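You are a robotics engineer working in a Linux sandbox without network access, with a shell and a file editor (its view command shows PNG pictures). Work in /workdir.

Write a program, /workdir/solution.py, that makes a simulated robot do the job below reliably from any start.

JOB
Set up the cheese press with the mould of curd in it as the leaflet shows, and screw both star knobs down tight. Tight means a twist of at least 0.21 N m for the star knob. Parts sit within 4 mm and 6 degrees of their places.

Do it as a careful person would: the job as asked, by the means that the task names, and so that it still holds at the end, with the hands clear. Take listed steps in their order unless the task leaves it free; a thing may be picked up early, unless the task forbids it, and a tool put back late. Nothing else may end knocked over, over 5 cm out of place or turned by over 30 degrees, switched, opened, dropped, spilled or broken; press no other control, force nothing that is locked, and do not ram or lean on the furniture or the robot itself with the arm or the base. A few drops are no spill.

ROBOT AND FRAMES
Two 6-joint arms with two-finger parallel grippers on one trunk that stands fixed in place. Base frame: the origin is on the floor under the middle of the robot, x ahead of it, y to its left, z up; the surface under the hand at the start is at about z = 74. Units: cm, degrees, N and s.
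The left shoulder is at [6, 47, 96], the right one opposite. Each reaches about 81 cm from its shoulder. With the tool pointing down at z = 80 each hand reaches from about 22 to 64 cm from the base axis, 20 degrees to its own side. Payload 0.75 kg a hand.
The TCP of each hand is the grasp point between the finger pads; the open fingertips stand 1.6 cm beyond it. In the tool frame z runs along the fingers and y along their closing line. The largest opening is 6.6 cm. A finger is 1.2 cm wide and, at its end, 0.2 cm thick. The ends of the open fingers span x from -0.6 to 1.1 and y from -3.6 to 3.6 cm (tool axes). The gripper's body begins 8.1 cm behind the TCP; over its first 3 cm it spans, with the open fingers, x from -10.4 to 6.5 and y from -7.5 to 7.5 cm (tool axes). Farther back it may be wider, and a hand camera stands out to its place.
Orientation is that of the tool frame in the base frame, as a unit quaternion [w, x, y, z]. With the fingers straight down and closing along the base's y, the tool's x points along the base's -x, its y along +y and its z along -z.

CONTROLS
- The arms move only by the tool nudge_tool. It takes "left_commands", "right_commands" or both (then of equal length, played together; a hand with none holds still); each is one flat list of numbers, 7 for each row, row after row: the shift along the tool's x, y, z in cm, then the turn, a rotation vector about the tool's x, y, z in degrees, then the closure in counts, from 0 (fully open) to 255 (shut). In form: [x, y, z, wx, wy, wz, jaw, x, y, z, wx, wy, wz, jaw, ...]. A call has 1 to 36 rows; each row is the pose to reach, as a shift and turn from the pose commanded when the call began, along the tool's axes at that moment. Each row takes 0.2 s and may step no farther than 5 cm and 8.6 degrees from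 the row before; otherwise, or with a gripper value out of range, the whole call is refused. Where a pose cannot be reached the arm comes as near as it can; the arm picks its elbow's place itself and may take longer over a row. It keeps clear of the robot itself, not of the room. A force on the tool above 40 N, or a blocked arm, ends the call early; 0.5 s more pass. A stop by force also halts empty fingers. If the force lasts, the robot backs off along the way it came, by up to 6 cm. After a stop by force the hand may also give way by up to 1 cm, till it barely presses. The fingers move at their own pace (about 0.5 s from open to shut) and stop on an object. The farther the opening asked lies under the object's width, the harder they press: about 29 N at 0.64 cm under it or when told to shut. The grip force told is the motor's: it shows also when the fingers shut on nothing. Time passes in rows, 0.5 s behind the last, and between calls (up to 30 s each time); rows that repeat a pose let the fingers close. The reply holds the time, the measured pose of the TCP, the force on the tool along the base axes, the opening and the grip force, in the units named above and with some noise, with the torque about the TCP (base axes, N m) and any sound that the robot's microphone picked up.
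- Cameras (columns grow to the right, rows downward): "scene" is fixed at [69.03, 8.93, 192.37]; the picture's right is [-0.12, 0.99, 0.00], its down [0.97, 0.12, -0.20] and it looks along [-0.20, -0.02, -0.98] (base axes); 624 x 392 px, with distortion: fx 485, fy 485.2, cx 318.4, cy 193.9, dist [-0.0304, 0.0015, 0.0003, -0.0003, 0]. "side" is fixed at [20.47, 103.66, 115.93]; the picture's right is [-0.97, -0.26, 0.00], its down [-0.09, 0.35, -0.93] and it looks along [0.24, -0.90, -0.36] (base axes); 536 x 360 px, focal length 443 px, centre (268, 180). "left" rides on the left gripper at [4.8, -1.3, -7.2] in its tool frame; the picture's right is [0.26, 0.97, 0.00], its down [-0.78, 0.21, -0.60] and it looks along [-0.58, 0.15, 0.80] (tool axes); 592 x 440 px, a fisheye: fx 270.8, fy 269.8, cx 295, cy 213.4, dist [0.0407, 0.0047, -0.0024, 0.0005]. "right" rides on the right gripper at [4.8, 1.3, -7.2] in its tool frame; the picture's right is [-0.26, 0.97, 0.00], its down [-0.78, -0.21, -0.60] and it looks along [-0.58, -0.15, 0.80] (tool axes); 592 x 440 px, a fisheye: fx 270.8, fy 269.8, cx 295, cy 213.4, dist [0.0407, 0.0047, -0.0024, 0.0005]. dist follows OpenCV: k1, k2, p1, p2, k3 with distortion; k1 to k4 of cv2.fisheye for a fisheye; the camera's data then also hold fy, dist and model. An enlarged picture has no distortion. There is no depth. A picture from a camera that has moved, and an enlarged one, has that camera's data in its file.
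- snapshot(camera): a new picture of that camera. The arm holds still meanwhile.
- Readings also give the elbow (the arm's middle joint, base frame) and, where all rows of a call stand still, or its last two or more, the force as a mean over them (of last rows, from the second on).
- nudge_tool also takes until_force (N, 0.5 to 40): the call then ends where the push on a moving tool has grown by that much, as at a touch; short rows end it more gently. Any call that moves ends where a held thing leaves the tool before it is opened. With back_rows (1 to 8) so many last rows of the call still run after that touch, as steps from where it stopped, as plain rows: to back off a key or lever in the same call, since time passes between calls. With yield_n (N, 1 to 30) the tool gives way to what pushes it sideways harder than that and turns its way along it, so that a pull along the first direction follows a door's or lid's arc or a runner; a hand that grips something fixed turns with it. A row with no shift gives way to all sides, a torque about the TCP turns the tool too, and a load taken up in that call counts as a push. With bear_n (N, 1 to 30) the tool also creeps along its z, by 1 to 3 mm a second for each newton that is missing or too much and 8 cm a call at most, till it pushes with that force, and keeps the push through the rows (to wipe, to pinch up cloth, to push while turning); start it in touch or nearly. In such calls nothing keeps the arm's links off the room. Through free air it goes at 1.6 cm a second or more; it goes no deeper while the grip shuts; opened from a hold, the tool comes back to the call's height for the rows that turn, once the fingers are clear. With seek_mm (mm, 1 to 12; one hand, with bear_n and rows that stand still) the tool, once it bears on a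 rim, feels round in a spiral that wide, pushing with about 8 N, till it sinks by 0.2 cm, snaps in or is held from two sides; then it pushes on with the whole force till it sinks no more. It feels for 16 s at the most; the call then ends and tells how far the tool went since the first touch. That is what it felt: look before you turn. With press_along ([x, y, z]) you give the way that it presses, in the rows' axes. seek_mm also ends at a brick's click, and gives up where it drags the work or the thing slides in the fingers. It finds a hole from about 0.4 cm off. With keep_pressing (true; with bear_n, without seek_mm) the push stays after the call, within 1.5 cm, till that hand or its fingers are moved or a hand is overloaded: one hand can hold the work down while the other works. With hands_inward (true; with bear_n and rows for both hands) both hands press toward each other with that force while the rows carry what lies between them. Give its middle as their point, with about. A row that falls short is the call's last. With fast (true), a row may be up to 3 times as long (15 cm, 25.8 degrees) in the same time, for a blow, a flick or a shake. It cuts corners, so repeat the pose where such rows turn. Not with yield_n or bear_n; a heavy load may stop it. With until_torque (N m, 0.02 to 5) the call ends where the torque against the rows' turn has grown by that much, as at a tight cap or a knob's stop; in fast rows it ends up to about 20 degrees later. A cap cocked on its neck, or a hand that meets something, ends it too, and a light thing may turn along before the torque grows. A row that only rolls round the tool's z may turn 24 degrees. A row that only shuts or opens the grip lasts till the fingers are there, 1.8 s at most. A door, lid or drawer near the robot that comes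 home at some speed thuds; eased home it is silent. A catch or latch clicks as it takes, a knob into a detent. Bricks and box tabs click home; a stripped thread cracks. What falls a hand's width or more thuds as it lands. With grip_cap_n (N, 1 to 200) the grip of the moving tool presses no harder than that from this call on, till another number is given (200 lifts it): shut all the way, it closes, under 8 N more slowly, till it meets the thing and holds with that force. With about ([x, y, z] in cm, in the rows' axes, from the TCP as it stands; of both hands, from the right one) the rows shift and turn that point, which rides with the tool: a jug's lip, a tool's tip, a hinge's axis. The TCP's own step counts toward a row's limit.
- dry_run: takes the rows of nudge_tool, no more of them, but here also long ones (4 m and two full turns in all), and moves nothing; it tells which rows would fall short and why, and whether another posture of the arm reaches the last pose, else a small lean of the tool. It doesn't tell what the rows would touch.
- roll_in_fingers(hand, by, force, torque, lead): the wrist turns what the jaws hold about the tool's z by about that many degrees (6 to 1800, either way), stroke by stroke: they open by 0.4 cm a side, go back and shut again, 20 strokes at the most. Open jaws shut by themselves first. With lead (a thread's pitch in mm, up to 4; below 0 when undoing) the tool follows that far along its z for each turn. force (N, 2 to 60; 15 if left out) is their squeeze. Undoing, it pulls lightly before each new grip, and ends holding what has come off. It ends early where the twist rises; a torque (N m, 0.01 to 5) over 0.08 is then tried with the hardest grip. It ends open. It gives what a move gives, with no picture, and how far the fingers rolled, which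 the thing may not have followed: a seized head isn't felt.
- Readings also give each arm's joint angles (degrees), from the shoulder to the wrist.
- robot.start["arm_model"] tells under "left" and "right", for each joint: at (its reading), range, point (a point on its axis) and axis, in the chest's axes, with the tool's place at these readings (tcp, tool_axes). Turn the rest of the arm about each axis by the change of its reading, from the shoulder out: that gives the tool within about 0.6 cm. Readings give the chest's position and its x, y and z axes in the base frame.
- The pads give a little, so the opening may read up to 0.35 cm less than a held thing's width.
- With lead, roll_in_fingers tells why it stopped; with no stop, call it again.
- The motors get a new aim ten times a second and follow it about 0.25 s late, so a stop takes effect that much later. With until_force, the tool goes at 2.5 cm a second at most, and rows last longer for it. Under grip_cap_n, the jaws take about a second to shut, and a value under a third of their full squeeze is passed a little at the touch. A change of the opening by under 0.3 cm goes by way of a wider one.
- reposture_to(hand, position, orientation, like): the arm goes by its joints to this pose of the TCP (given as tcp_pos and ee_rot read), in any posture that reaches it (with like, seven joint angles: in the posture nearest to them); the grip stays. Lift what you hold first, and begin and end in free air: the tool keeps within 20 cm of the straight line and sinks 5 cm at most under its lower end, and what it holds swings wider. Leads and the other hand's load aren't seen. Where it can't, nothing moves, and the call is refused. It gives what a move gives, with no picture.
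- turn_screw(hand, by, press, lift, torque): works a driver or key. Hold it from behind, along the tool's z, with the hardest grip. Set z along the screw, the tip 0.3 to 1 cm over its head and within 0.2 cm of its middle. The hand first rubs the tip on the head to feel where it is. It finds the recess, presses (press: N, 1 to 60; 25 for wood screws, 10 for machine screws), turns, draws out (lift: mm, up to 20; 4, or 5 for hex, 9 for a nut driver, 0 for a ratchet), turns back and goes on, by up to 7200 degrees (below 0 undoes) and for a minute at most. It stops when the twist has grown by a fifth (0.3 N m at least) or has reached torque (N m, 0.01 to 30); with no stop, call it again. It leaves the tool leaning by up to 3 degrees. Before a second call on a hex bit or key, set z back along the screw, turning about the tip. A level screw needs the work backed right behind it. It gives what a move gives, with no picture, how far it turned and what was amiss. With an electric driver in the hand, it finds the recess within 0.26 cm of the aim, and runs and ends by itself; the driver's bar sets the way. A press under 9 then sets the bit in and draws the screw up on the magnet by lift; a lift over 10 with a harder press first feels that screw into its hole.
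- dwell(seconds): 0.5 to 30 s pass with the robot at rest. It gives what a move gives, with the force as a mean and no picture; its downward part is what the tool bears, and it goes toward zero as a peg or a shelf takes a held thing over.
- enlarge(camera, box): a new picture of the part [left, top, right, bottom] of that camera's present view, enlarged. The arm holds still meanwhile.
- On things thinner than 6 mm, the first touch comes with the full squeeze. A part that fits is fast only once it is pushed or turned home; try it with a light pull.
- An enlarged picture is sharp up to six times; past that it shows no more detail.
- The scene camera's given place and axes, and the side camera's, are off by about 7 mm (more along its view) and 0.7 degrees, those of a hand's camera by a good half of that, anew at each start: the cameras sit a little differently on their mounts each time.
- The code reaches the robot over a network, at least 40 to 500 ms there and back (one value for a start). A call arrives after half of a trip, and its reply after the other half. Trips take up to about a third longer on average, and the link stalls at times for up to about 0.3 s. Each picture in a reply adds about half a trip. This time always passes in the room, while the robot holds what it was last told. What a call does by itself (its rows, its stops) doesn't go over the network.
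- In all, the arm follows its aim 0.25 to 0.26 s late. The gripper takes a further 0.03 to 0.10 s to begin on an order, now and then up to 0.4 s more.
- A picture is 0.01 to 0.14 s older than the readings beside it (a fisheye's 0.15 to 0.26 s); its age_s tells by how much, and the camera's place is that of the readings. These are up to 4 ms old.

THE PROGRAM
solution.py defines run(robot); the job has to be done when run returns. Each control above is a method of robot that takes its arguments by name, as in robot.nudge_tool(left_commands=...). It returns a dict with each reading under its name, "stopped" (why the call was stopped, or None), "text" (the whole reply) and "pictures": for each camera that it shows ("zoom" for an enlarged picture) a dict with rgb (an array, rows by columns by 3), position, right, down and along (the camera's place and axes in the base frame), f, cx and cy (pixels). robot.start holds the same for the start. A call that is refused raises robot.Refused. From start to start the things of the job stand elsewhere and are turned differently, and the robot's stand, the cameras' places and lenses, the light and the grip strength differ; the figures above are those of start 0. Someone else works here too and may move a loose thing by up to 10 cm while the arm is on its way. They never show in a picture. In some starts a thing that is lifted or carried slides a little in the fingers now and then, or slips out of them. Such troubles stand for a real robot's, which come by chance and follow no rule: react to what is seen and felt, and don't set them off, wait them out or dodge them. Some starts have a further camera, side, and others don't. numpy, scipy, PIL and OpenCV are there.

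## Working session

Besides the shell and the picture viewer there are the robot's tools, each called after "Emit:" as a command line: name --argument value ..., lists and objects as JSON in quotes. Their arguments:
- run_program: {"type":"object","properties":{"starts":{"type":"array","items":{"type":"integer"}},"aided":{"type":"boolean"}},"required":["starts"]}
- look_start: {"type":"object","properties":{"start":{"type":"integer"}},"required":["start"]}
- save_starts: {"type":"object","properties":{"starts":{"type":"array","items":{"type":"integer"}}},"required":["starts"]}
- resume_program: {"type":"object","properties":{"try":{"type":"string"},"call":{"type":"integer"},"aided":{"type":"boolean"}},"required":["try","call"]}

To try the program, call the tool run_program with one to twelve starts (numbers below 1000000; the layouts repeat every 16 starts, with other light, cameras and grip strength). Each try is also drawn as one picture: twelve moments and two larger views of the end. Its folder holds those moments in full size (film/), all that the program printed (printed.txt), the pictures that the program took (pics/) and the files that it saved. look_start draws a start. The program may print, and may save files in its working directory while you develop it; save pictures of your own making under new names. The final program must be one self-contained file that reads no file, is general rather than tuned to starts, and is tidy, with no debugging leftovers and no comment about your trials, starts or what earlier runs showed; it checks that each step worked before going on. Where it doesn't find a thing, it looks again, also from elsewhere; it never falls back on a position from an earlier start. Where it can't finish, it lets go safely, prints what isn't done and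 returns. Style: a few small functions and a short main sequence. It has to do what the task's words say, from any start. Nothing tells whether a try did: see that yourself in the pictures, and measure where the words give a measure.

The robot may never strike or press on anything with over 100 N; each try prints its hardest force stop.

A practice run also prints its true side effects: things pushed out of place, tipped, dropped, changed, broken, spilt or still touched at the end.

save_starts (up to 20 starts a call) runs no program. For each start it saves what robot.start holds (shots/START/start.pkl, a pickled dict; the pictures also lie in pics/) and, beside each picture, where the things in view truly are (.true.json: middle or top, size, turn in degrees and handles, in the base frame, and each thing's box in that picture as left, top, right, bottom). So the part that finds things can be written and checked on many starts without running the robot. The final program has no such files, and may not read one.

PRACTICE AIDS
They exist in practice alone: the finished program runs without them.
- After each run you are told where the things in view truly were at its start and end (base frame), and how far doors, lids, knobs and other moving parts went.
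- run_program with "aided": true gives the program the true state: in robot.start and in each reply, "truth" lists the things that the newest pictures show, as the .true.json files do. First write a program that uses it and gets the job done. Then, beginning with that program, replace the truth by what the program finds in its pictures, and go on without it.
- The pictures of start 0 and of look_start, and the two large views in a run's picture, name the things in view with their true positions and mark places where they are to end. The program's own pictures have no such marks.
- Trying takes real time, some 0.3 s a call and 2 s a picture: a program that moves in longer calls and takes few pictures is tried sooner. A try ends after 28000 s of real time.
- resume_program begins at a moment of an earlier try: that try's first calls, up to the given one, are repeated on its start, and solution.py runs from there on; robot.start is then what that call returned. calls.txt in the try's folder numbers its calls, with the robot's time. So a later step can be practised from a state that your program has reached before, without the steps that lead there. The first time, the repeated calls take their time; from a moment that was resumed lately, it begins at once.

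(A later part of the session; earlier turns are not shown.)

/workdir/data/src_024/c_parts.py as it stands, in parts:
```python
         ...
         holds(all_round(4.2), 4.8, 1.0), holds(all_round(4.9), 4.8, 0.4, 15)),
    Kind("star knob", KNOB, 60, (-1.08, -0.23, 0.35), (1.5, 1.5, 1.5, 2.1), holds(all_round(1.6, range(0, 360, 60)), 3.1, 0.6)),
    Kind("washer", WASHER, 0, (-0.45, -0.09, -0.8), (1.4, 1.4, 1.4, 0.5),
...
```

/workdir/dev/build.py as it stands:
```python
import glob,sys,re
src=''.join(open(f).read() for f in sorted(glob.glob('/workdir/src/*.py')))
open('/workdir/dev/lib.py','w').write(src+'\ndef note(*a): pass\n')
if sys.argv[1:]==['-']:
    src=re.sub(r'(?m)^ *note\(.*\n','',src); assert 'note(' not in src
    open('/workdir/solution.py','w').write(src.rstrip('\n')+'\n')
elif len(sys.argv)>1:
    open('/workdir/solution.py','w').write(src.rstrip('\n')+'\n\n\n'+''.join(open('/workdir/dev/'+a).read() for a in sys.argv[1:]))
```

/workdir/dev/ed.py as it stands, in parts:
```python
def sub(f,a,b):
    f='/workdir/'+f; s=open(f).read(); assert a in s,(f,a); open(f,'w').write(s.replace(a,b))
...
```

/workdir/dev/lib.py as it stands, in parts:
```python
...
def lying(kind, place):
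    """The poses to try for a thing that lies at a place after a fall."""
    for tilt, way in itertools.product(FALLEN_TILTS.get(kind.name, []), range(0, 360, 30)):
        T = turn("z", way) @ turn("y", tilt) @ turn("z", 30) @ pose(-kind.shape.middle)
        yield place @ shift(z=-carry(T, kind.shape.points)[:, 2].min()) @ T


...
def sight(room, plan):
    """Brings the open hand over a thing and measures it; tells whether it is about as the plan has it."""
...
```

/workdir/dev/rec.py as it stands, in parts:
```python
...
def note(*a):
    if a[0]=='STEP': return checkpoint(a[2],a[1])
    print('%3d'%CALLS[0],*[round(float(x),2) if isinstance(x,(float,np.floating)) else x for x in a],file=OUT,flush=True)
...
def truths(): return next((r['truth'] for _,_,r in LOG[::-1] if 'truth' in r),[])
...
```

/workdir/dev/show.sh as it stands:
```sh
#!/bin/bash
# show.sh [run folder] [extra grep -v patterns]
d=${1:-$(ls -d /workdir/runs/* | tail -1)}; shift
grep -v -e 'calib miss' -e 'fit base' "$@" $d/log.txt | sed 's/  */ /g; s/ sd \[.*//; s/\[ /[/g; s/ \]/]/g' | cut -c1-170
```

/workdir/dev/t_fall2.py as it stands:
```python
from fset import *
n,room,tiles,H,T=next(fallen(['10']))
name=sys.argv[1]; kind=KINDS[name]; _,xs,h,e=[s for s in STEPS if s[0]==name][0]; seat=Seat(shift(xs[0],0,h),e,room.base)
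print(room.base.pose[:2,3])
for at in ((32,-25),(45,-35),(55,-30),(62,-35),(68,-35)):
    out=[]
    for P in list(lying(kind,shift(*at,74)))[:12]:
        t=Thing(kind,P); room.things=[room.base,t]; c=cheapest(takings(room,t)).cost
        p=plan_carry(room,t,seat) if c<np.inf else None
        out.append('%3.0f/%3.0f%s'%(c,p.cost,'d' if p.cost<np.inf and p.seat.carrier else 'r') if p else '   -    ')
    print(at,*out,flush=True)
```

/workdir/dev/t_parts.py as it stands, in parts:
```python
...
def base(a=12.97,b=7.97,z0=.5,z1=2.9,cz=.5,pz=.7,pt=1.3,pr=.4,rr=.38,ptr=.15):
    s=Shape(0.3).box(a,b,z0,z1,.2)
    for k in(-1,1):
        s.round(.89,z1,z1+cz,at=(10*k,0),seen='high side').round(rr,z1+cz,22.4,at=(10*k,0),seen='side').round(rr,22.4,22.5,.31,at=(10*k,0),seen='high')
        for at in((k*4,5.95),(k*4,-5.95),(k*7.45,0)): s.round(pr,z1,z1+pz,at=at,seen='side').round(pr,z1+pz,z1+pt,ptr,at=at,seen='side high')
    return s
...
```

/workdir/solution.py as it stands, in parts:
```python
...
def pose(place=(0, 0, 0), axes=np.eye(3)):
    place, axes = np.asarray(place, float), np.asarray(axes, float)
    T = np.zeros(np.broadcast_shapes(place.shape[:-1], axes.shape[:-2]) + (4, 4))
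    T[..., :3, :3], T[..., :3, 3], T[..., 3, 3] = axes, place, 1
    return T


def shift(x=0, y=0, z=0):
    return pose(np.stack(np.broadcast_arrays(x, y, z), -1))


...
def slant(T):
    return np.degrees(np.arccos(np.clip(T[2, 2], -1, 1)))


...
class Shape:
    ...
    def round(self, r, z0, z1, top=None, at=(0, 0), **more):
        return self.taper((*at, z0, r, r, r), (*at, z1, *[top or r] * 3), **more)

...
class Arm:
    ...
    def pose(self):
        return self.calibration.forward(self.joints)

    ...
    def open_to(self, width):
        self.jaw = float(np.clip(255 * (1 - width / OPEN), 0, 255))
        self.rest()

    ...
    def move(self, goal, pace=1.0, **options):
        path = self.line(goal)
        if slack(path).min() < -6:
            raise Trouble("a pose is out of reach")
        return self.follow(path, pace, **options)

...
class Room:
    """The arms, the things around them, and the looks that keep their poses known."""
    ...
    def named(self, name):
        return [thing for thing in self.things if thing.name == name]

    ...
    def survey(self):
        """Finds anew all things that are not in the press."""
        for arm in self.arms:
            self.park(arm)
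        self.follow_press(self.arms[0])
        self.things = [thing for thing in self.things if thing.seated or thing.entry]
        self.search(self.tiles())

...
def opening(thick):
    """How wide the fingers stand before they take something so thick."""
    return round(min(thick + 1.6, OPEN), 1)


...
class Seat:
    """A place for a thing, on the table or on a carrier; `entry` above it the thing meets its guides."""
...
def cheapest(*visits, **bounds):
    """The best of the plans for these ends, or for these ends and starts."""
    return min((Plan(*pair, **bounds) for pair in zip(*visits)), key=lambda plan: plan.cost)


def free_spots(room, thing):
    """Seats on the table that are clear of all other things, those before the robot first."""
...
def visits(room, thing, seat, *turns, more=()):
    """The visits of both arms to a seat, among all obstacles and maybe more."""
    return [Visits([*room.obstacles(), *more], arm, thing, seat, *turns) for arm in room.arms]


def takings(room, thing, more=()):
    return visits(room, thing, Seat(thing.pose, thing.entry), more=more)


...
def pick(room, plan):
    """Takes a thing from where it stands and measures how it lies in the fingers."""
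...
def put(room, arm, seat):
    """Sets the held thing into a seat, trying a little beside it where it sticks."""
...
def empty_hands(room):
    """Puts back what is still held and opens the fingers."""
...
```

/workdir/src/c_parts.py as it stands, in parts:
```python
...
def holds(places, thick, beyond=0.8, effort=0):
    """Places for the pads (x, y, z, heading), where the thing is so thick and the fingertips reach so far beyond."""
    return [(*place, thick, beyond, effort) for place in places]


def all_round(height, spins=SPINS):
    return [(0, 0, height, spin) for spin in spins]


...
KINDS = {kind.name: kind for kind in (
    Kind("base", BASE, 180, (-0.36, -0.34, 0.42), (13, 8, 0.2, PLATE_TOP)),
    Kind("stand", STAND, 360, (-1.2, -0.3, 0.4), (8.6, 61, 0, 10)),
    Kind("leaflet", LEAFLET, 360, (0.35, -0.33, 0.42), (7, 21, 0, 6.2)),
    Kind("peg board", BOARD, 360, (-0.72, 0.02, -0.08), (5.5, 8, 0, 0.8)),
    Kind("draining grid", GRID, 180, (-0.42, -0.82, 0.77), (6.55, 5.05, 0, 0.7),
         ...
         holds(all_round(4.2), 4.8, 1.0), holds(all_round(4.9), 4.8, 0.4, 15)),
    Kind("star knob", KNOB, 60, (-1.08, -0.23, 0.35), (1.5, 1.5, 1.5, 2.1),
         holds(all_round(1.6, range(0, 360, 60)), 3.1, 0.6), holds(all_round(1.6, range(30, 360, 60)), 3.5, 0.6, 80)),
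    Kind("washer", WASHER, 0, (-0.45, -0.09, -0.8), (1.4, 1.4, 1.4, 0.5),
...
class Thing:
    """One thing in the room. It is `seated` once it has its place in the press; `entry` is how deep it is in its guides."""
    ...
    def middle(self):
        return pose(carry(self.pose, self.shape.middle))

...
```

```bash
cd /workdir; python3 - <<'E'
import sys; sys.path.insert(0,'/workdir/dev')
from ed import *
sub('src/c_parts.py','''(1.5, 1.5, 1.5, 2.1), holds(all_round(1.6, range(0, 360, 60)), 3.1, 0.6)),''','''(1.5, 1.5, 1.5, 2.1),
         holds(all_round(1.6, range(0, 360, 60)), 3.1, 0.6), holds(all_round(1.6, range(30, 360, 60)), 3.5, 0.6, 80)),''')
E
python3 dev/build.py; cd dev; timeout 500 python3 t_fall2.py 'star knob'
```

```text
[46.386 -3.31 ]
(32, -25)  84/ 91d  98/ 98d  95/ 96d  82/ 91d  82/ 91d  85/ 97d  88/ 99d 106/117d  93/ 97d  85/ 92d  82/ 92d  82/ 91d
(45, -35)  90/ 91d  90/ 91d  86/ 91d  88/ 91d  82/ 91d  82/ 92d 100/107d 103/107d  82/ 92d  82/ 92d  82/ 91d  85/ 91d
(55, -30) 105/108d 105/109d 102/105d  96/ 98d  90/ 96d  82/ 92d  85/100d  95/101d  82/ 92d  82/ 92d  93/ 95d 101/103d
(62, -35) 112/119d 112/119d 112/118d 114/120d  89/ 93d  82/ 92d  96/ 98d  95/ 97d  82/ 92d  95/ 98d 113/118d 112/118d
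(68, -35)    -        -        -        -        -      83/ 92d  93/ 96d  92/ 95d  86/ 95d    -        -        -    
```

```bash
cd /workdir; sed -i 's/3.5, 0.6, 80)/3.5, 0.6, 200)/' src/c_parts.py; cat > dev/x_fall.py <<'E'

_explore=Room.explore
def explore(room):
    _explore(room); rnd=np.random.default_rng(int(abs(room.base.pose[0,3])*1000))
    for name in ('pressing block','star knob','washer'):
        thing=min(room.named(name),key=lambda t:cheapest(takings(room,t)).cost); plan=None
        try:
            if name=='washer':
                plan=cheapest(takings(room,thing)); plan.origin=plan.seat; arm=plan.arm; sight(room,plan); pick(room,plan)
                arm.move(shift(*rnd.normal(size=2)*.25,rnd.uniform(2.5,4)-plan.origin.rise)@arm.pose,.5)
                arm.open_to(plan.thick+.3); arm.load=None; thing.pose=plan.origin.pose; arm.open_to(opening(plan.thick)); arm.move(shift(z=4)@arm.pose,.5); continue
            spots=sorted(free_spots(room,Thing(KINDS['mould'],thing.pose)),key=lambda s:norm(s.pose[:2,3]-thing.pose[:2,3])+rnd.uniform(0,10))
            for spot in spots[:30]:
                if spot.pose[0,3]>60: continue
                seat=Seat(shift(z=.2)@list(lying(thing.kind,spot.pose))[rnd.integers(12)])
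                plan=cheapest(visits(room,thing,seat),takings(room,thing))
                if plan.cost<np.inf: break
            if plan.cost==np.inf: continue
            sight(room,plan); pick(room,plan); put(room,plan.arm,plan.seat); thing.pose=plan.seat.pose
        except (Trouble,room.robot.Refused) as e:
            note('TROUBLE in set-up',e); empty_hands(room); room.survey()
    room.survey(); note('FALLEN true',[(t['name'],t['centre'],t['tilt']) for t in truths() if t.get('tilt',0)>3],'seen',[(t.name,t.middle[:3,3],round(slant(t.pose))) for t in room.things if t.fallen])
    return True
Room.explore=explore
def tighten(room): return True
E
python3 dev/build.py rec.py x_fall.py; python3 -m py_compile solution.py
```

```text
(no output)
```

Emit:
run_program --starts '[0,2,5,8,10,13]' --aided true

```text
start 0: the program ran to its end; ended at 960 s after 635 calls; force stops 0; side effects: none; picture: runs/025_start0/film.png
truly, at the start (base frame, cm): press base middle [51.7, 9.1, 85.2], turned -95.0 degrees; whey pan middle [39.0, 34.9, 75.2], turned 7.0 degrees; draining grid middle [59.7, 36.3, 76.1], turned -81.0 degrees; cheese mould middle [73.1, -33.5, 77.6], turned -21.0 degrees; follower middle [37.7, -28.2, 76.0], turned -100.0 degrees; pressing block middle [29.5, -9.1, 76.8], turned -40.0 degrees; cross bar middle [42.2, 50.5, 75.0], turned -16.0 degrees; spring middle [39.3, -4.4, 75.6], turned -119.0 degrees; brass washer middle [58.1, -16.8, 76.0], turned -97.0 degrees; spring middle [66.0, 11.5, 75.6], turned -151.0 degrees; brass washer middle [53.1, -16.2, 76.0], turned -97.0 degrees; star knob middle [67.9, -21.1, 75.1], turned 33.0 degrees; star knob middle [37.5, -14.4, 75.1], turned 32.0 degrees; peg board middle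 [55.6, -17.0, 75.2], turned 173.0 degrees
truly, at the end (base frame, cm): press base middle [51.7, 9.1, 85.2], turned -95.0 degrees; whey pan middle [51.7, 9.1, 78.3], turned -95.0 degrees; draining grid middle [51.7, 9.1, 79.6], turned -95.0 degrees; cheese mould middle [51.8, 9.0, 81.9], turned 96.0 degrees; follower middle [51.7, 9.1, 85.3], turned -45.0 degrees; pressing block middle [51.7, 9.1, 86.9], turned 0.0 degrees; cross bar middle [51.7, 9.0, 90.7], turned 85.0 degrees; spring middle [50.8, -0.9, 93.3], turned -175.0 degrees; brass washer middle [50.8, -0.8, 95.1], turned -58.0 degrees; spring middle [52.5, 19.0, 93.3], turned -175.0 degrees; brass washer middle [52.5, 19.0, 95.1], turned -72.0 degrees; star knob middle [50.8, -0.9, 97.2], turned 39.0 degrees; star knob middle [52.5, 19.1, 97.2], turned -111.0 degrees; gingerbread roof middle [37.2, -80.0, 75.4], turned -90.0 degrees; gingerbread ridge middle [46.7, -80.0, 77.1], turned -90.0 degrees; gingerbread wall middle [51.1, -80.0, 78.3], turned -90.0 degrees
The press is set up and both star knobs are tight.

start 2: the program ran to its end; ended at 1549 s after 1010 calls; force stops 0; side effects: none; picture: runs/025_start2/film.png
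truly, at the start (base frame, cm): press base middle [53.3, -9.3, 85.2], turned -88.0 degrees; whey pan middle [33.1, 15.2, 75.2], turned -100.0 degrees; draining grid middle [56.8, 20.6, 76.1], turned -81.0 degrees; cheese mould middle [35.0, -26.4, 77.6], turned 94.0 degrees; follower middle [42.4, -51.9, 76.0], turned -106.0 degrees; pressing block middle [33.2, -12.7, 76.8], turned -58.0 degrees; cross bar middle [60.7, 35.8, 75.0], turned 166.0 degrees; spring middle [72.5, -40.7, 75.6], turned 22.0 degrees; brass washer middle [64.9, -43.7, 76.0], turned -90.0 degrees; spring middle [24.6, -34.1, 75.6], turned -12.0 degrees; brass washer middle [59.9, -43.7, 76.0], turned -90.0 degrees; star knob middle [46.2, -26.8, 75.1], turned -151.0 degrees; star knob middle [60.7, -32.1, 75.1], turned -152.0 degrees; peg board middle [62.4, -44.2, 75.2], turned 180.0 degrees; leaflet middle [82.4, -14.5, 87.3], turned -91.0 degrees
truly, at the end (base frame, cm): press base middle [53.3, -9.2, 85.2], turned -88.0 degrees; whey pan middle [53.4, -9.1, 78.3], turned 92.0 degrees; draining grid middle [53.6, -9.0, 79.6], turned -88.0 degrees; cheese mould middle [53.6, -9.1, 81.9], turned 96.0 degrees; follower middle [53.6, -9.0, 85.3], turned -39.0 degrees; pressing block middle [53.6, -9.1, 86.9], turned -50.0 degrees; cross bar middle [53.4, -9.3, 90.7], turned 92.0 degrees; spring middle [53.7, -19.3, 93.3], turned 54.0 degrees; brass washer middle [53.6, -19.2, 95.1], turned -67.0 degrees; spring middle [53.0, 0.7, 93.3], turned 129.0 degrees; brass washer middle [53.0, 0.8, 95.1], turned 6.0 degrees; star knob middle [53.0, 0.7, 97.2], turned 105.0 degrees; star knob middle [53.6, -19.2, 97.2], turned -120.0 degrees; folded green t-shirt middle [46.2, 75.5, 77.1],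 turned -89.0 degrees; folded green t-shirt middle [46.5, 75.9, 75.0], turned -91.0 degrees
The press is set up and both star knobs are tight.

start 5: the program ran to its end; ended at 922 s after 634 calls; force stops 1, the hardest at 46 N; side effects: none; picture: runs/025_start5/film.png
truly, at the start (base frame, cm): press base middle [44.1, -12.1, 85.2], turned 11.0 degrees; whey pan middle [44.2, 9.1, 75.2], turned 40.0 degrees; draining grid middle [61.5, 20.2, 76.1], turned -106.0 degrees; cheese mould middle [47.6, -28.5, 77.6], turned -90.0 degrees; follower middle [40.2, -39.4, 76.0], turned -27.0 degrees; pressing block middle [35.1, -28.6, 76.8], turned -28.0 degrees; cross bar middle [39.7, 30.3, 75.0], turned 137.0 degrees; spring middle [67.1, -24.6, 75.6], turned -26.0 degrees; brass washer middle [57.4, -42.0, 76.0], turned -80.0 degrees; spring middle [70.0, -43.4, 75.6], turned -3.0 degrees; brass washer middle [52.5, -42.9, 76.0], turned -80.0 degrees; star knob middle [30.6, -45.5, 75.1], turned 139.0 degrees; star knob middle [70.0, -49.2, 75.1], turned -158.0 degrees; peg board middle [55.0, -42.9, 75.2], turned -170.0 degrees
truly, at the end (base frame, cm): press base middle [44.1, -12.1, 85.2], turned 11.0 degrees; whey pan middle [44.2, -12.1, 78.3], turned -169.0 degrees; draining grid middle [44.3, -12.2, 79.6], turned -169.0 degrees; cheese mould middle [44.1, -12.0, 81.9], turned -61.0 degrees; follower middle [44.2, -12.1, 85.3], turned -2.0 degrees; pressing block middle [44.3, -12.1, 86.9], turned -80.0 degrees; cross bar middle [44.2, -12.1, 90.7], turned 11.0 degrees; spring middle [53.9, -10.3, 93.3], turned -4.0 degrees; brass washer middle [53.9, -10.2, 95.1], turned -55.0 degrees; spring middle [34.3, -13.9, 93.3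], turned 17.0 degrees; brass washer middle [34.3, -13.9, 95.1], turned -42.0 degrees; star knob middle [54.0, -10.2, 97.2], turned 175.0 degrees; star knob middle [34.3, -13.9, 97.2], turned -142.0 degrees; folded green t-shirt middle [46.2, 75.5, 77.1], turned -89.0 degrees; folded green t-shirt middle [46.5, 75.9, 75.0], turned -91.0 degrees
The press is set up and both star knobs are tight.

start 8: the program ran to its end; ended at 821 s after 590 calls; force stops 0; side effects: none; picture: runs/025_start8/film.png
truly, at the start (base frame, cm): press base middle [44.8, -3.4, 85.2], turned 89.0 degrees; whey pan middle [49.8, 20.5, 75.2], turned -113.0 degrees; draining grid middle [66.3, 15.1, 76.1], turned -99.0 degrees; cheese mould middle [51.6, -27.6, 77.6], turned -53.0 degrees; follower middle [41.7, -50.9, 76.0], turned 147.0 degrees; pressing block middle [67.9, -21.7, 76.8], turned 96.0 degrees; cross bar middle [63.6, 42.6, 75.0], turned 44.0 degrees; spring middle [60.7, -17.4, 75.6], turned 150.0 degrees; brass washer middle [67.3, -40.3, 76.0], turned -90.0 degrees; spring middle [60.4, -53.3, 75.6], turned -151.0 degrees; brass washer middle [62.3, -40.3, 76.0], turned -90.0 degrees; star knob middle [61.4, -22.9, 75.1], turned 179.0 degrees; star knob middle [41.9, -27.0, 75.1], turned 35.0 degrees; peg board middle [64.8, -40.8, 75.2], turned -180.0 degrees
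truly, at the end (base frame, cm): press base middle [44.7, -3.4, 85.2], turned 89.0 degrees; whey pan middle [44.7, -3.5, 78.3], turned -91.0 degrees; draining grid middle [44.8, -3.6, 79.6], turned -91.0 degrees; cheese mould middle [44.8, -3.4, 81.9], turned -22.0 degrees; follower middle [44.8, -3.5, 85.3], turned -156.0 degrees; pressing block middle [44.8, -3.5, 86.9], turned 22.0 degrees; cross bar middle [44.8, -3.4, 90.7], turned -91.0 degrees; spring middle [44.8, 6.6, 93.3], turned 149.0 degrees; brass washer middle [44.6, -13.4, 95.1], turned -37.0 degrees; spring middle [44.7, -13.4, 93.3], turned -109.0 degrees; brass washer middle [44.8, 6.5, 95.1], turned -97.0 degrees; star knob middle [44.9, 6.6, 97.2], turned 117.0 degrees; star knob middle [44.6, -13.4, 97.2], turned 43.0 degrees; folded green t-shirt middle [51.2, 80.5, 77.1], turned -89.0 degrees; folded green t-shirt middle [51.5, 80.9, 75.0], turned -91.0 degrees; gingerbread roof middle [42.2, -95.0, 75.4], turned -90.0 degrees
The press is set up and both star knobs are tight.

start 10: the program ran to its end; ended at 2039 s after 1112 calls; force stops 0; side effects: none; picture: runs/025_start10/film.png
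truly, at the start (base frame, cm): press base middle [48.0, -2.9, 85.2], turned -96.0 degrees; whey pan middle [47.3, 22.2, 75.2], turned -80.0 degrees; draining grid middle [63.5, 24.4, 76.1], turned -69.0 degrees; cheese mould middle [45.2, -24.5, 77.6], turned 91.0 degrees; follower middle [67.7, -52.5, 76.0], turned 70.0 degrees; pressing block middle [48.7, -38.3, 76.8], turned 67.0 degrees; cross bar middle [57.2, 38.9, 75.0], turned 168.0 degrees; spring middle [41.1, -35.0, 75.6], turned 39.0 degrees; brass washer middle [67.0, -37.0, 76.0], turned -90.0 degrees; spring middle [56.1, -25.2, 75.6], turned 165.0 degrees; brass washer middle [62.0, -37.0, 76.0], turned -90.0 degrees; star knob middle [74.9, -29.6, 75.1], turned 77.0 degrees; star knob middle [55.6, -42.0, 75.1], turned -79.0 degrees; peg board middle [64.5, -37.5, 75.2], turned 180.0 degrees
truly, at the end (base frame, cm): press base middle [48.0, -2.9, 85.2], turned -96.0 degrees; whey pan middle [47.9, -2.8, 78.3], turned -96.0 degrees; draining grid middle [48.1, -2.8, 79.6], turned -96.0 degrees; cheese mould middle [48.1, -2.9, 81.9], turned 115.0 degrees; follower middle [48.1, -2.8, 85.3], turned 123.0 degrees; pressing block middle [48.1, -2.7, 86.9], turned 109.0 degrees; cross bar middle [48.0, -2.8, 90.7], turned 84.0 degrees; spring middle [47.0, -12.8, 93.3], turned 69.0 degrees; brass washer middle [47.0, -12.8, 95.1], turned -43.0 degrees; spring middle [49.1, 7.1, 93.3], turned -180.0 degrees; brass washer middle [49.1, 7.1, 95.1], turned 71.0 degrees; star knob middle [47.0, -12.8, 97.2], turned 82.0 degrees; star knob middle [49.7, -35.6, 75.4], turned 40.0 degrees; folded green t-shirt middle [51.2, 80.5, 77.1], turned -89.0 degrees; folded green t-shirt middle [51.5, 80.9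, 75.0], turned -91.0 degrees; gingerbread roof middle [42.2, -95.0, 75.4], turned -90.0 degrees
Stopped, as the star knob is not seen where it should be. Not done: the star knob is not in place; the star knobs are not screwed tight.

start 13: the program ran to its end; ended at 507 s after 344 calls; force stops 0; side effects: none; picture: runs/025_start13/film.png
truly, at the start (base frame, cm): press base middle [47.7, -8.2, 85.2], turned 14.0 degrees; whey pan middle [47.3, 18.6, 75.2], turned -85.0 degrees; draining grid middle [65.8, 15.2, 76.1], turned -83.0 degrees; cheese mould middle [45.5, -29.2, 77.6], turned 177.0 degrees; follower middle [78.6, -40.1, 76.0], turned 175.0 degrees; pressing block middle [32.1, -39.3, 76.8], turned 68.0 degrees; cross bar middle [63.9, 34.3, 75.0], turned -23.0 degrees; spring middle [54.3, -61.7, 75.6], turned -127.0 degrees; brass washer middle [60.0, -44.7, 76.0], turned -91.0 degrees; spring middle [47.9, -45.7, 75.6], turned 53.0 degrees; brass washer middle [55.0, -44.5, 76.0], turned -91.0 degrees; star knob middle [60.9, -32.2, 75.1], turned -161.0 degrees; star knob middle [59.4, -23.2, 75.1], turned -3.0 degrees; peg board middle [57.5, -45.1, 75.2], turned 179.0 degrees
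truly, at the end (base frame, cm): press base middle [47.7, -8.2, 85.2], turned 14.0 degrees; whey pan middle [47.6, -8.3, 78.3], turned 14.0 degrees; draining grid middle [47.8, -8.4, 79.6], turned -166.0 degrees; cheese mould middle [47.8, -8.2, 81.9], turned -155.0 degrees; follower middle [47.9, -8.1, 85.3], turned -97.0 degrees; pressing block middle [27.5, -31.2, 76.4], turned 90.0 degrees; cross bar middle [63.9, 34.3, 75.0], turned -23.0 degrees; spring middle [54.3, -61.7, 75.6], turned -127.0 degrees; brass washer middle [59.9, -44.6, 76.0], turned -91.0 degrees; spring middle [47.9, -45.7, 75.6], turned 53.0 degrees; brass washer middle [54.9, -44.5, 76.0], turned -91.0 degrees; star knob middle [31.0, 4.9, 75.1], turned -89.0 degrees; star knob middle [59.4, -23.2, 75.1], turned -3.0 degrees; folded green t-shirt middle [46.2, 75.5, 77.1], turned -89.0 degrees; folded green t-shirt middle [46.5, 75.9, 75.0], turned -91.0 degrees; gingerbread roof middle [37.2, -100.0, 75.4], turned -90.0 degrees
Stopped, as no way was found to bring the pressing block to its place. Not done: the pressing block is not in place; the cross bar is not in place; the spring is not in place; the spring is not in place; the washer is not in place; the washer is not in place; the star knob is not in place; the star knob is not in place; the star knobs are not screwed tight.
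```

```bash
cd /workdir; for s in 0 2 5 8 10 13; do echo "== $s"; grep -E "FALLEN|TROUBLE|STOPPED|PLAN (pressing|star|washer)|Error" runs/025_start$s/log.txt | sed 's/  */ /g; s/array//g; s/grip \[[^]]*\]//' | cut -c1-330 | head -40; done
```

```text
== 0
119 FALLEN true [('pressing block', [34.5, 2.8, 76.4], 90), ('brass washer', [54.2, -17.0, 75.9], 43), ('star knob', [25.8, -17.4, 75.4], 57)] seen [('pressing block', ([34.93, 4.09, 76.26]), 89), ('star knob', ([ 26.19, -16.15, 75.16]), 57), ('washer', ([ 54.73, -15.58, 77. ]), 46)]
291 PLAN pressing block [37.33 2.69 76.21] left lean 40.0 cost 25.05  to [52.17 10.3 84.1 ]
464 PLAN washer [ 58.61 -15.69 75.8 ] right lean 35.0 cost 20.69  to [51.31 0.34 94.95]
500 PLAN washer [ 54.57 -15.47 76.82] right lean 25.0 cost 26.71  to [31. 0. 74.4]
505 PLAN washer [ 54.41 -15.69 75.72] right lean 35.0 cost 30.89  to [35. -4. 74.4]
530 PLAN washer [35. -4. 74.] left lean 10.0 cost 16.0  to [53.03 20.27 94.95]
567 PLAN star knob [ 68.24 -19.95 74. ] right lean 45.0 cost 29.07  to [51.31 0.34 96.05]
599 PLAN star knob [ 26.56 -16.94 74.58] left lean 30.0 cost 254.76  to [53.03 20.27 96.05]
== 2
109 FALLEN true [('pressing block', [32.0, -3.8, 76.4], 90), ('brass washer', [62.5, -42.7, 75.0], 180), ('star knob', [47.4, -39.8, 75.4], 57)] seen [('pressing block', ([31.45, -4.32, 76.37]), 90), ('star knob', ([ 47. , -40.13, 75.37]), 55)]
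118 STOPPED nudge_tool stopped in row 1 (right hand): the held thing left the tool; the commanded pose is now the measured one
120 TROUBLE the whey pan is not in the fingers
133 TROUBLE the whey pan is not seen where it should be
259 PLAN pressing block [31.48 -1.54 76.38] right lean 35.0 cost 20.12  to [52.82 -9.6 84.1 ]
393 TROUBLE the pressing block does not go down to its place
405 PLAN pressing block [31.9 -1.46 76.38] right lean 35.0 cost 20.13  to [52.82 -9.6 84.1 ]
541 TROUBLE the pressing block does not go down to its place
553 PLAN pressing block [32.02 -1.23 76.38] right lean 35.0 cost 20.12  to [52.82 -9.6 84.1 ]
676 TROUBLE the pressing block does not go down to its place
677 STOPPED nudge_tool stopped in row 24 (right hand): the held thing left the tool; the commanded pose is now the measured one
690 PLAN pressing block [40.74 11.31 76.72] right lean 35.0 cost 19.93  to [52.82 -9.6 84.1 ]
876 PLAN washer [ 64.76 -44.12 75.8 ] right lean 10.0 cost 5.8  to [ 53.17 -19.6 94.95]
910 PLAN washer [ 62.31 -43.17 74.8 ] right lean 45.0 cost 51.63  to [52.47 0.39 94.95]
951 PLAN star knob [ 46.32 -39.59 74.78] right lean 25.0 cost 31.55  to [ 53.17 -19.6 96.05]
980 PLAN star knob [ 45.81 -27.21 74. ] right lean 50.0 cost 32.31  to [52.47 0.39 96.05]
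== 5
 89 STOPPED nudge_tool stopped in row 1 (right hand): the force on the tool passed its limit at 46 N (the readings are from after the stop); the commanded pose is now the measured one
118 FALLEN true [('pressing block', [27.0, 1.4, 76.4], 90), ('star knob', [26.6, -31.3, 75.4], 57)] seen [('pressing block', ([27.17, 1.11, 76.53]), 87), ('star knob', ([ 26.87, -31.71, 75.28]), 60)]
256 PLAN pressing block [24.4 1.07 76.4 ] left lean 50.0 cost 26.97  to [ 44.35 -12.43 84.1 ]
262 PLAN pressing block [24.33 1.13 76.26] left lean 50.0 cost 28.14  to [ 44.35 -12.43 84.1 ]
358 TROUBLE a pose is out of reach
471 PLAN washer [ 52.76 -43.35 75.8 ] right lean 0.0 cost 1.1  to [ 34.54 -14.35 94.95]
502 PLAN washer [ 57.73 -42.4 75.8 ] right lean 25.0 cost 14.25  to [ 54.17 -10.51 94.95]
537 PLAN star knob [ 70.3 -49.54 74. ] right lean 25.0 cost 14.4  to [ 34.54 -14.35 96.05]
570 PLAN star knob [ 27.7 -31.34 74.75] right lean 55.0 cost 103.39  to [ 54.17 -10.51 96.05]
618 TROUBLE a pose is out of reach
== 8
118 FALLEN true [('pressing block', [52.0, -38.4, 76.4], 90), ('star knob', [35.9, -34.2, 75.4], 57)] seen [('pressing block', ([ 50.88, -40.24, 76.39]), 88), ('star knob', ([ 34.85, -35.82, 75.23]), 59)]
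231 PLAN pressing block [ 48.11 -40.33 76.27] right lean 65.0 cost 35.56  to [43.93 -5.22 84.1 ]
458 PLAN washer [ 66.24 -42.2 75.8 ] right lean 15.0 cost 8.7  to [ 43.64 -15.22 94.95]
489 PLAN washer [ 61.21 -42.19 75.8 ] right lean 40.0 cost 22.41  to [44.21 4.78 94.95]
525 PLAN star knob [ 34.97 -34.93 74.69] right lean 5.0 cost 17.23  to [ 43.64 -15.22 96.05]
559 PLAN star knob [ 60.35 -24.72 74. ] right lean 50.0 cost 42.77  to [44.21 4.78 96.05]
== 10
136 FALLEN true [('pressing block', [40.7, -43.6, 76.4], 90), ('star knob', [49.7, -35.6, 75.4], 57)] seen [('pressing block', ([ 39.15, -44.16, 76.1 ]), 89)]
251 PLAN pressing block [ 36.75 -42.79 76.03] right lean 35.0 cost 21.99  to [46.41 -3.33 84.1 ]
517 TROUBLE the spring does not go down to its place
587 PLAN washer [ 65.38 -37.52 75.8 ] right lean 10.0 cost 6.74  to [ 45.37 -13.27 94.95]
634 PLAN washer [ 54.21 -35.91 74.62] right lean 45.0 cost 32.09  to [47.45 6.62 94.95]
639 PLAN washer [ 54.42 -36.1 74.46] right lean 50.0 cost 37.12  to [47.45 6.62 94.95]
644 PLAN washer [ 54.27 -36.03 73.97] right lean 50.0 cost 37.27  to [47.45 6.62 94.95]
677 PLAN star knob [ 48.18 -35.65 74. ] right lean 10.0 cost 6.36  to [ 45.37 -13.27 96.05]
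682 TROUBLE the star knob is not seen where it should be
710 PLAN star knob [ 73.26 -29.96 74. ] right lean 45.0 cost 42.52  to [ 45.37 -13.27 96.05]
742 TROUBLE no way was found to bring the star knob to its place
770 PLAN star knob [ 48.17 -35.64 74. ] right lean 0.0 cost 1.28  to [31. 0. 74.]
775 TROUBLE the star knob is not seen where it should be
803 TROUBLE no way was found to bring the star knob to its place
830 TROUBLE no way was found to bring the star knob to its place
857 TROUBLE no way was found to bring the star knob to its place
884 PLAN star knob [ 48.18 -35.65 74. ] right lean 0.0 cost 1.28  to [31. 0. 74.]
889 TROUBLE the star knob is not seen where it should be
917 TROUBLE no way was found to bring the star knob to its place
944 TROUBLE no way was found to bring the star knob to its place
971 TROUBLE no way was found to bring the star knob to its place
998 TROUBLE no way was found to bring the star knob to its place
1025 TROUBLE no way was found to bring the star knob to its place
1052 TROUBLE no way was found to bring the star knob to its place
1079 TROUBLE no way was found to bring the star knob to its place
1106 PLAN star knob [ 48.18 -35.64 74. ] right lean 0.0 cost 1.29  to [31. 0. 74.]
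1111 TROUBLE the star knob is not seen where it should be
== 13
113 FALLEN true [('pressing block', [27.5, -31.2, 76.4], 90), ('star knob', [35.4, -39.2, 75.4], 57)] seen [('pressing block', ([ 27.03, -31.89, 76.38]), 91), ('star knob', ([ 34.89, -40.11, 75.24]), 58)]
231 PLAN star knob [ 35.01 -40.99 74.68] right lean 15.0 cost 16.93  to [31. 4. 74.]
259 TROUBLE no way was found to bring the pressing block to its place
267 TROUBLE no way was found to bring the pressing block to its place
274 TROUBLE no way was found to bring the pressing block to its place
281 TROUBLE no way was found to bring the pressing block to its place
288 TROUBLE no way was found to bring the pressing block to its place
295 TROUBLE no way was found to bring the pressing block to its place
302 TROUBLE no way was found to bring the pressing block to its place
309 TROUBLE no way was found to bring the pressing block to its place
316 TROUBLE no way was found to bring the pressing block to its place
323 TROUBLE no way was found to bring the pressing block to its place
330 TROUBLE no way was found to bring the pressing block to its place
337 TROUBLE no way was found to bring the pressing block to its place
344 TROUBLE no way was found to bring the pressing block to its place
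```

```bash
cd /workdir; echo == 5; dev/show.sh runs/025_start5 | awk '($1>=80 && $1<=92) || ($1>=256 && $1<=300)' | cut -c1-150 | head -70; echo ...; dev/show.sh runs/025_start5 | awk '($1>=345 && $1<=372) || ($1>=605 && $1<=622)' | cut -c1-150 | head -60
```

```text
== 5
 83 fit star knob match 0.81 n 118 moved [-0.04 -0.02 0.06 0.12 -0. -0.3]
 83 fit star knob match 0.81 n 120 moved [-0.04 -0.02 0.06 -0.04 -0.21 -0.61]
 83 fit star knob match 0.23 n 108 moved [-0.07 0.03 -0.28 1.19 4.83 -0.67]
 83 fit star knob match 0.23 n 107 moved [-0.18 0.18 0.08 2.47 -3.51 -1.34]
 84 moved [-0.15 0.11 -0.09 0.09 0.38 0.06] F [1.3, 0.5, 1.6]
 87 fit star knob match 0.89 n 120 moved [-0.02 -0.01 0.05 0.02 0.12 -0.43]
 87 fit star knob match 0.9 n 115 moved [-0.02 -0.01 0.04 0.07 0.13 -0.37]
 87 fit star knob match 0.22 n 105 moved [-0.21 -0.04 0.71 -1.45 -0.21 -0.]
 87 fit star knob match 0.28 n 112 moved [-0.22 0.17 0.12 4.61 -5.57 0.7]
 87 settled [-0.09 0.12 -0.03 0.29 0.18 0.21]
 88 moved [-0.13 -0.1 -0.31 -0.43 0.37 -0.15] F [-9.6, -6.5, 21.3]
 88 LOWER True [0.13 0.1 -0.19] elbow 153.1 F 21.3
 89 STOPPED nudge_tool stopped in row 1 (right hand): the force on the tool passed its limit at 46 N (the readings are from after the stop); the comma
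 90 jaw 4.7 -> 3.66
 91 moved [0.01 -0.06 0.11 -0.09 -0.15 -0.54] F [0.2, 1.2, -3.8]
 91 PUT 1
 91 TRUTH [('knob', [26.6, -31.3, 75.4], 48.0, 57)]
 92 jaw 4.4 -> 4.44
256 fit follower match 0.73 n 141 moved [0.04 0.05 0.07 -0.75 -0.04 -0.45]
256 fit follower match 0.74 n 129 moved [0.05 0.05 0.09 -0.75 -0.11 -1.9]
256 PUT 5
256 TRUTH [('base', [44.1, -12.1, 85.2], 11.0, 0), ('pan', [44.2, -12.1, 78.3], -169.0, 0), ('grid', [44.2, -12.2, 79.6], -169.0, 0), ('mould', [44.1,
256 CHECKPOINT 256 follower
256 PLAN pressing block [24.4 1.07 76.4] left lean 50.0 cost 26.97 grip [0.23 0.06 4.85] to [44.35 -12.43 84.1]
257 jaw 6.4 -> 6.44
262 fit pressing block match 0.67 n 82 moved [0.05 0.03 -0.02 0.59 1.14 -0.28]
262 fit pressing block match 0.77 n 82 moved [-0.07 0.03 -0.22 0.52 1.73 -0.48]
262 PLAN pressing block [24.33 1.13 76.26] left lean 50.0 cost 28.14 grip [0.23 0.06 4.85] to [44.35 -12.43 84.1]
263 jaw 6.4 -> 6.44
266 fit pressing block match 0.76 n 82 moved [0.05 -0.01 0.05 -0.2 0.01 -0.08]
266 fit pressing block match 0.76 n 82 moved [0.05 -0.01 0.05 1.37 0.02 -0.01]
267 moved [-0.12 0.3 -0.31 0.24 0.37 0.14] F [-4.3, 5.4, 1.3]
268 settled [-0.01 0.03 0.03 0.08 0.17 0.26]
269 moved [-0.1 0.11 -0.11 -0.12 0.11 0.26] F [-3.9, 5.3, 2.7]
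272 moved [0.11 -0.06 0. -0.06 -0.17 0.44] F [-1.4, 1.5, -3.0]
274 settled [0.08 0.06 -0.16 0.14 -0.19 0.27]
275 jaw 0 -> 4.73
276 moved [-0.07 0.08 0. 0.6 0.32 0.14] F [5.7, -7.4, -3.1]
279 fit pressing block match 0.69 n 82 moved [-0.02 -0.01 0.12 0.17 -0.56 -0.83]
279 fit pressing block match 0.67 n 82 moved [-0.06 0.01 0.11 0.58 -1.77 -0.76]
281 PRESS 0.76 396 True [-0.01 0.01 0. 0. 0. 0.03]
284 fit pressing block match 0.69 n 82 moved [-0.08 -0.04 -0.01 0.59 -0.45 0.03]
284 fit pressing block match 0.69 n 82 moved [-0.08 -0.04 -0.01 0.66 -0.42 0.19]
285 moved [0.01 0.08 -0.1 0.41 0.19 -0.12] F [2.4, -2.5, 1.2]
288 fit pressing block match 0.78 n 60 moved [-0.06 -0.02 -0.07 0.53 0.27 0.12]
288 fit pressing block match 0.72 n 82 moved [-0.1 -0.03 -0.04 0.67 -0.39 0.74]
290 settled [0.03 0.03 0.23 -0.52 0.02 -0.05]
291 moved [-0.05 0.13 -0.39 0.31 0.41 0.06] F [1.5, -2.5, 1.6]
292 moved [-0.1 0.04 -0.3 0.19 0.37 0.11] F [2.1, -3.1, 0.9]
293 moved [-0.22 0.1 -0.7 0.72 0.57 0.04] F [-0.4, -0.3, 3.8]
293 LOWER True [0.22 -0.1 0.2] elbow 52.2 F 3.8
294 jaw 6.4 -> 6.4
295 moved [0.19 -0.14 0.08 -0.33 0.12 0.24] F [-2.1, 0.4, -3.4]
297 fit pressing block match 0.64 n 62 moved [0.14 -0.07 0.07 -0.62 -0.08 -0.07]
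297 fit pressing block match 0.65 n 62 moved [0.14 -0.08 0.06 -0.79 -0.12 -0.61]
297 PUT 6
297 TRUTH [('base', [44.1, -12.1, 85.2], 11.0, 0), ('pan', [44.2, -12.1, 78.3], -169.0, 0), ('grid', [44.2, -12.2, 79.6], -169.0, 0), ('mould', [44.1,
297 CHECKPOINT 297 pressing block
297 PLAN cross bar [39.84 30.23 74.] left lean 0.0 cost 1.88 grip [-2.35 0. 2.2] to [31. 0. 74.]
298 jaw 5.6 -> 5.59
...
345 moved [-0.21 0.06 1.59 1. -0.89 0.78] F [-6.9, -5.8, -20.0]
354 settled [-0.13 0.08 0.65 0.2 0.18 0.31]
355 LOWER False [0.06 -0.11 6.5] elbow 33.9 F 2.5
356 moved [0.03 -0.2 0.12 0.04 0.09 -0.57] F [-4.8, -6.6, -5.6]
358 fit cross bar match 0.38 n 157 moved [0.07 -0.1 -0.3 -0.22 3.88 -0.44]
358 fit cross bar match 0.84 n 154 moved [-0.16 0. -0.91 0.55 5.01 -0.32]
358 TROUBLE a pose is out of reach
360 moved [0.08 -0.21 -0.66 -0.42 0.17 -0.12] F [1.6, -0.4, 11.8]
360 LOWER True [-0.08 0.21 0.16] elbow 47.6 F 11.8
361 jaw 5.6 -> 5.54
362 moved [-0.05 -0.14 -0.45 -0.68 0.34 -0.1] F [1.3, 2.5, -2.7]
365 PRESS 0.76 544 True [-0.01 0. 0. 0. 0. -0.]
371 survey base(44.4,-12.4,74.0,11) grid(44.4,-12.4,77.5,11) foll(44.4,-12.4,83.3,26) pan(44.4,-12.4,77.1,-169) moul(44.4,-12.4,78.3,26) bloc(44.4,-12
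371 PLAN cross bar [30.47 -0.25 74.] right lean 0.0 cost 0.64 grip [-0.35 0. 2.2] to [44.35 -12.43 89.75]
372 jaw 5.6 -> 5.54
605 LOWER True [0.11 -0.09 0.26] elbow 90.1 F 6.1
607 PULL 97.96 2.32 [4.2, 5.0, -0.6]
608 moved [0.11 -0.04 0.15 0.15 0.04 -0.32] F [6.4, 5.5, -1.2]
611 fit star knob match 0.84 n 124 moved [0.13 0.03 -0.03 -0.37 -1.81 0.78]
611 fit star knob match 0.85 n 123 moved [0.13 0.03 -0.03 -0.47 -1.88 0.79]
611 fit star knob match 0.36 n 108 moved [-0.08 0.28 -0.22 -1.17 9.67 -0.63]
611 fit star knob match 0.29 n 111 moved [0.05 0.02 -0.02 -3.04 12.18 -4.51]
613 settled [0. 0.01 -0.01 0.57 -1.1 0.22]
614 LOWER True [-0.15 -0.13 0.37] elbow 91.0 F 7.2
616 PULL 97.92 0.12 [4.9, -0.5, -17.4]
618 jaw 4.7 -> 4.66
618 TROUBLE a pose is out of reach
620 PRESS 0.76 338 True [0.01 0.01 0. 0. 0. -0.02]
```

```bash
cd /workdir; echo == 10; grep -E "PLAN|LOWER|PUT|TRUTH|fit spring" runs/025_start10/log.txt | awk '$1>=330 && $1<=590' | sed 's/  */ /g; s/ sd .*//' | cut -c1-190 | head -90
```

```text
== 10
333 LOWER True [ 0.05 -0.04 -0.04] elbow 65.4 F 13.6
337 PUT 7
337 TRUTH [('base', [48.0, -2.9, 85.2], -96.0, 0), ('mould', [48.1, -3.0, 81.9], 115.0, 0), ('follower', [48.0, -3.0, 85.3], 123.0, 0), ('block', [48.0, -2.9, 86.9], 109.0, 0), ('bar', [48.0
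337 PLAN spring [ 39.48 -35.43 74. ] right lean 5.0 cost 4.08 grip [-0.4 0.11 2.97] to [ 45.37 -13.27 91.75]
343 fit spring match 0.71 n 116 moved [-0.06 -0.05 0. 0. 0. 0. ]
343 fit spring match 0.75 n 116 moved [-0.06 -0.05 0. 0. 0. 0. ]
355 fit spring match 0.78 n 86 moved [-0.09 0.01 0.14 -1.37 0.2 -0.04]
355 fit spring match 0.82 n 79 moved [-0.05 -0. -0.01 -1.25 0.84 0.3 ]
360 fit spring match 0.69 n 86 moved [-0.05 0.01 0.04 -1.2 0.32 0.06]
360 fit spring match 0.77 n 87 moved [-0.06 0.01 0.06 -1.04 0.32 -0.13]
364 fit spring match 0.72 n 86 moved [-0.04 0.03 0.02 -0.19 0.4 -0.05]
364 fit spring match 0.74 n 90 moved [-0.05 0.03 0.06 0.03 -0.35 0.28]
374 LOWER True [ 0.08 0.03 -0.68] elbow 64.0 F 12.0
379 fit spring match 0.68 n 90 moved [-0.1 -0.11 -0.06 -0.01 0.19 0.02]
379 fit spring match 0.7 n 88 moved [-0.17 -0.15 -0.66 -1.1 2.68 -0.24]
379 PUT 8
379 TRUTH [('spring', [47.0, -12.8, 92.6], 67.0, 4)]
379 PLAN spring [ 54.57 -25.59 74. ] right lean 50.0 cost 27.39 grip [-0. -0.39 2.98] to [47.45 6.62 91.75]
384 fit spring match 0.73 n 107 moved [-0.05 0.11 0. 0. 0. 0. ]
384 fit spring match 0.73 n 107 moved [-0.05 0.1 0. 0. 0. 0. ]
391 fit spring match 0.67 n 73 moved [ 0.01 0.04 0.05 -1.73 -0.9 -0.07]
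391 fit spring match 0.78 n 56 moved [ 0.23 -0.04 -0.03 -1.55 4.68 -0.12]
396 fit spring match 0.74 n 55 moved [-0. 0. -0.03 0.48 -0.13 -0.05]
396 fit spring match 0.77 n 57 moved [-0.01 0. -0.03 0.47 -0.48 -0.17]
400 fit spring match 0.74 n 55 moved [-0.03 0.02 -0.02 0.4 0.47 -0.04]
400 fit spring match 0.77 n 58 moved [-0.01 0.02 -0.02 0.35 -0.33 -0.1 ]
403 LOWER False [0.1 0.14 3.26] elbow 63.2 F 1.1
407 fit spring match 0.74 n 55 moved [-0.02 0.01 -0.11 -0.49 0.04 0.04]
407 fit spring match 0.76 n 63 moved [-0.37 0.05 0.03 0.07 1.02 0.47]
412 LOWER False [-0.06 -0.05 4.39] elbow 60.5 F 5.0
416 fit spring match 0.76 n 55 moved [ 0.02 0.01 0.05 0.74 -0.42 -0.02]
416 fit spring match 0.76 n 54 moved [ 0.02 0.01 0.04 0.7 -1.14 -0.09]
421 LOWER False [-0.07 0.09 4.52] elbow 59.3 F 6.8
425 fit spring match 0.75 n 54 moved [ 0. 0.01 0.03 0.61 -0.42 -0.02]
425 fit spring match 0.76 n 65 moved [-0.33 0.05 0.02 0.29 1.78 0.52]
433 LOWER False [ 0.28 -0.15 4.65] elbow 59.0 F 7.9
437 fit spring match 0.75 n 54 moved [ 0.03 0.01 0.04 0.76 -0.29 -0.03]
437 fit spring match 0.76 n 57 moved [ 0.04 0. 0.04 0.89 -0.19 -0.12]
447 LOWER False [0.06 0.3 2.92] elbow 62.8 F 0.2
451 fit spring match 0.75 n 54 moved [ 0.02 0.01 0.04 0.72 -0.46 -0.01]
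451 fit spring match 0.76 n 65 moved [-0.34 0.05 0.04 0.43 1.45 0.54]
456 LOWER False [-0.33 -0.05 4.68] elbow 60.4 F 7.8
460 fit spring match 0.77 n 55 moved [ 0.01 -0.01 -0.01 0.42 -1. -0.06]
460 fit spring match 0.75 n 55 moved [-0. 0. -0. 0.72 -0.9 -0.13]
465 LOWER False [ 0.06 -0.12 4.53] elbow 59.5 F 6.6
469 fit spring match 0.77 n 56 moved [ 0.02 0.01 0.02 0.69 -0.85 -0.04]
469 fit spring match 0.78 n 55 moved [ 0.02 0. 0.02 0.86 -0.57 -0.16]
476 LOWER False [-0.15 -0.23 4.63] elbow 59.5 F 5.4
480 fit spring match 0.77 n 54 moved [ 0.03 0. 0.05 0.75 -0.51 -0.02]
480 fit spring match 0.77 n 55 moved [ 0.01 -0.01 0.05 0.79 -0.79 -0.17]
486 LOWER False [0.13 0.24 2.95] elbow 62.1 F 0.5
490 fit spring match 0.76 n 54 moved [ 0.02 -0.01 0.05 0.6 -0.38 -0.05]
490 fit spring match 0.76 n 54 moved [ 0.01 -0. 0.05 1.09 -0.4 -0.13]
494 LOWER False [0.08 0.24 2.85] elbow 62.9 F 1.9
498 fit spring match 0.76 n 54 moved [ 0.03 0.01 0.05 0.7 -0.52 -0.02]
498 fit spring match 0.76 n 55 moved [ 0.02 0.01 0.05 0.84 -1.06 -0.08]
508 LOWER False [0.09 0.28 2.66] elbow 62.3 F 0.7
512 fit spring match 0.77 n 54 moved [ 0.03 0.01 0.04 0.75 -0.54 -0.01]
512 fit spring match 0.75 n 56 moved [-0.01 0. 0.05 0.69 -1.65 -0.13]
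517 LOWER False [-0.06 0.06 4.59] elbow 58.8 F 4.4
519 LOWER True [ 0.44 -0.11 0.05] elbow 77.0 F 9.8
549 PLAN spring [ 54.98 -25.7 74. ] right lean 55.0 cost 30.63 grip [-0.45 0. 2.95] to [47.45 6.62 91.75]
553 fit spring match 0.66 n 102 moved [-0.01 0.04 0. 0. 0. 0. ]
553 fit spring match 0.66 n 101 moved [-0.02 0.04 0. 0. 0. 0. ]
562 fit spring match 0.83 n 60 moved [-0.03 -0.01 -0.15 -1.09 1.43 -0.03]
562 fit spring match 0.79 n 59 moved [-0.03 -0.02 -0.15 -0.69 1.51 -0.18]
567 fit spring match 0.77 n 58 moved [ 0.03 0. -0.13 -0.32 0.83 -0.02]
567 fit spring match 0.76 n 61 moved [-0.14 0.01 -0.14 -0.55 1.23 0.07]
571 fit spring match 0.73 n 64 moved [ 0.19 0.04 -0.18 0.5 0.48 0.03]
571 fit spring match 0.76 n 65 moved [-0.23 0.04 -0.18 -0.63 1.24 0.28]
583 LOWER True [ 0.16 0.02 -0.36] elbow 60.0 F 6.5
587 fit spring match 0.65 n 59 moved [-0.1 0.02 -0.01 0.39 -0.11 0.05]
587 fit spring match 0.68 n 58 moved [-0.27 -0.02 0.06 0.71 2.67 0.42]
587 PUT 9
587 TRUTH [('spring', [49.1, 7.1, 93.3], 180.0, 0)]
587 PLAN washer [ 65.38 -37.52 75.8 ] right lean 10.0 cost 6.74 grip [-0.46 -0.27 1.22] to [ 45.37 -13.27 94.95]
```

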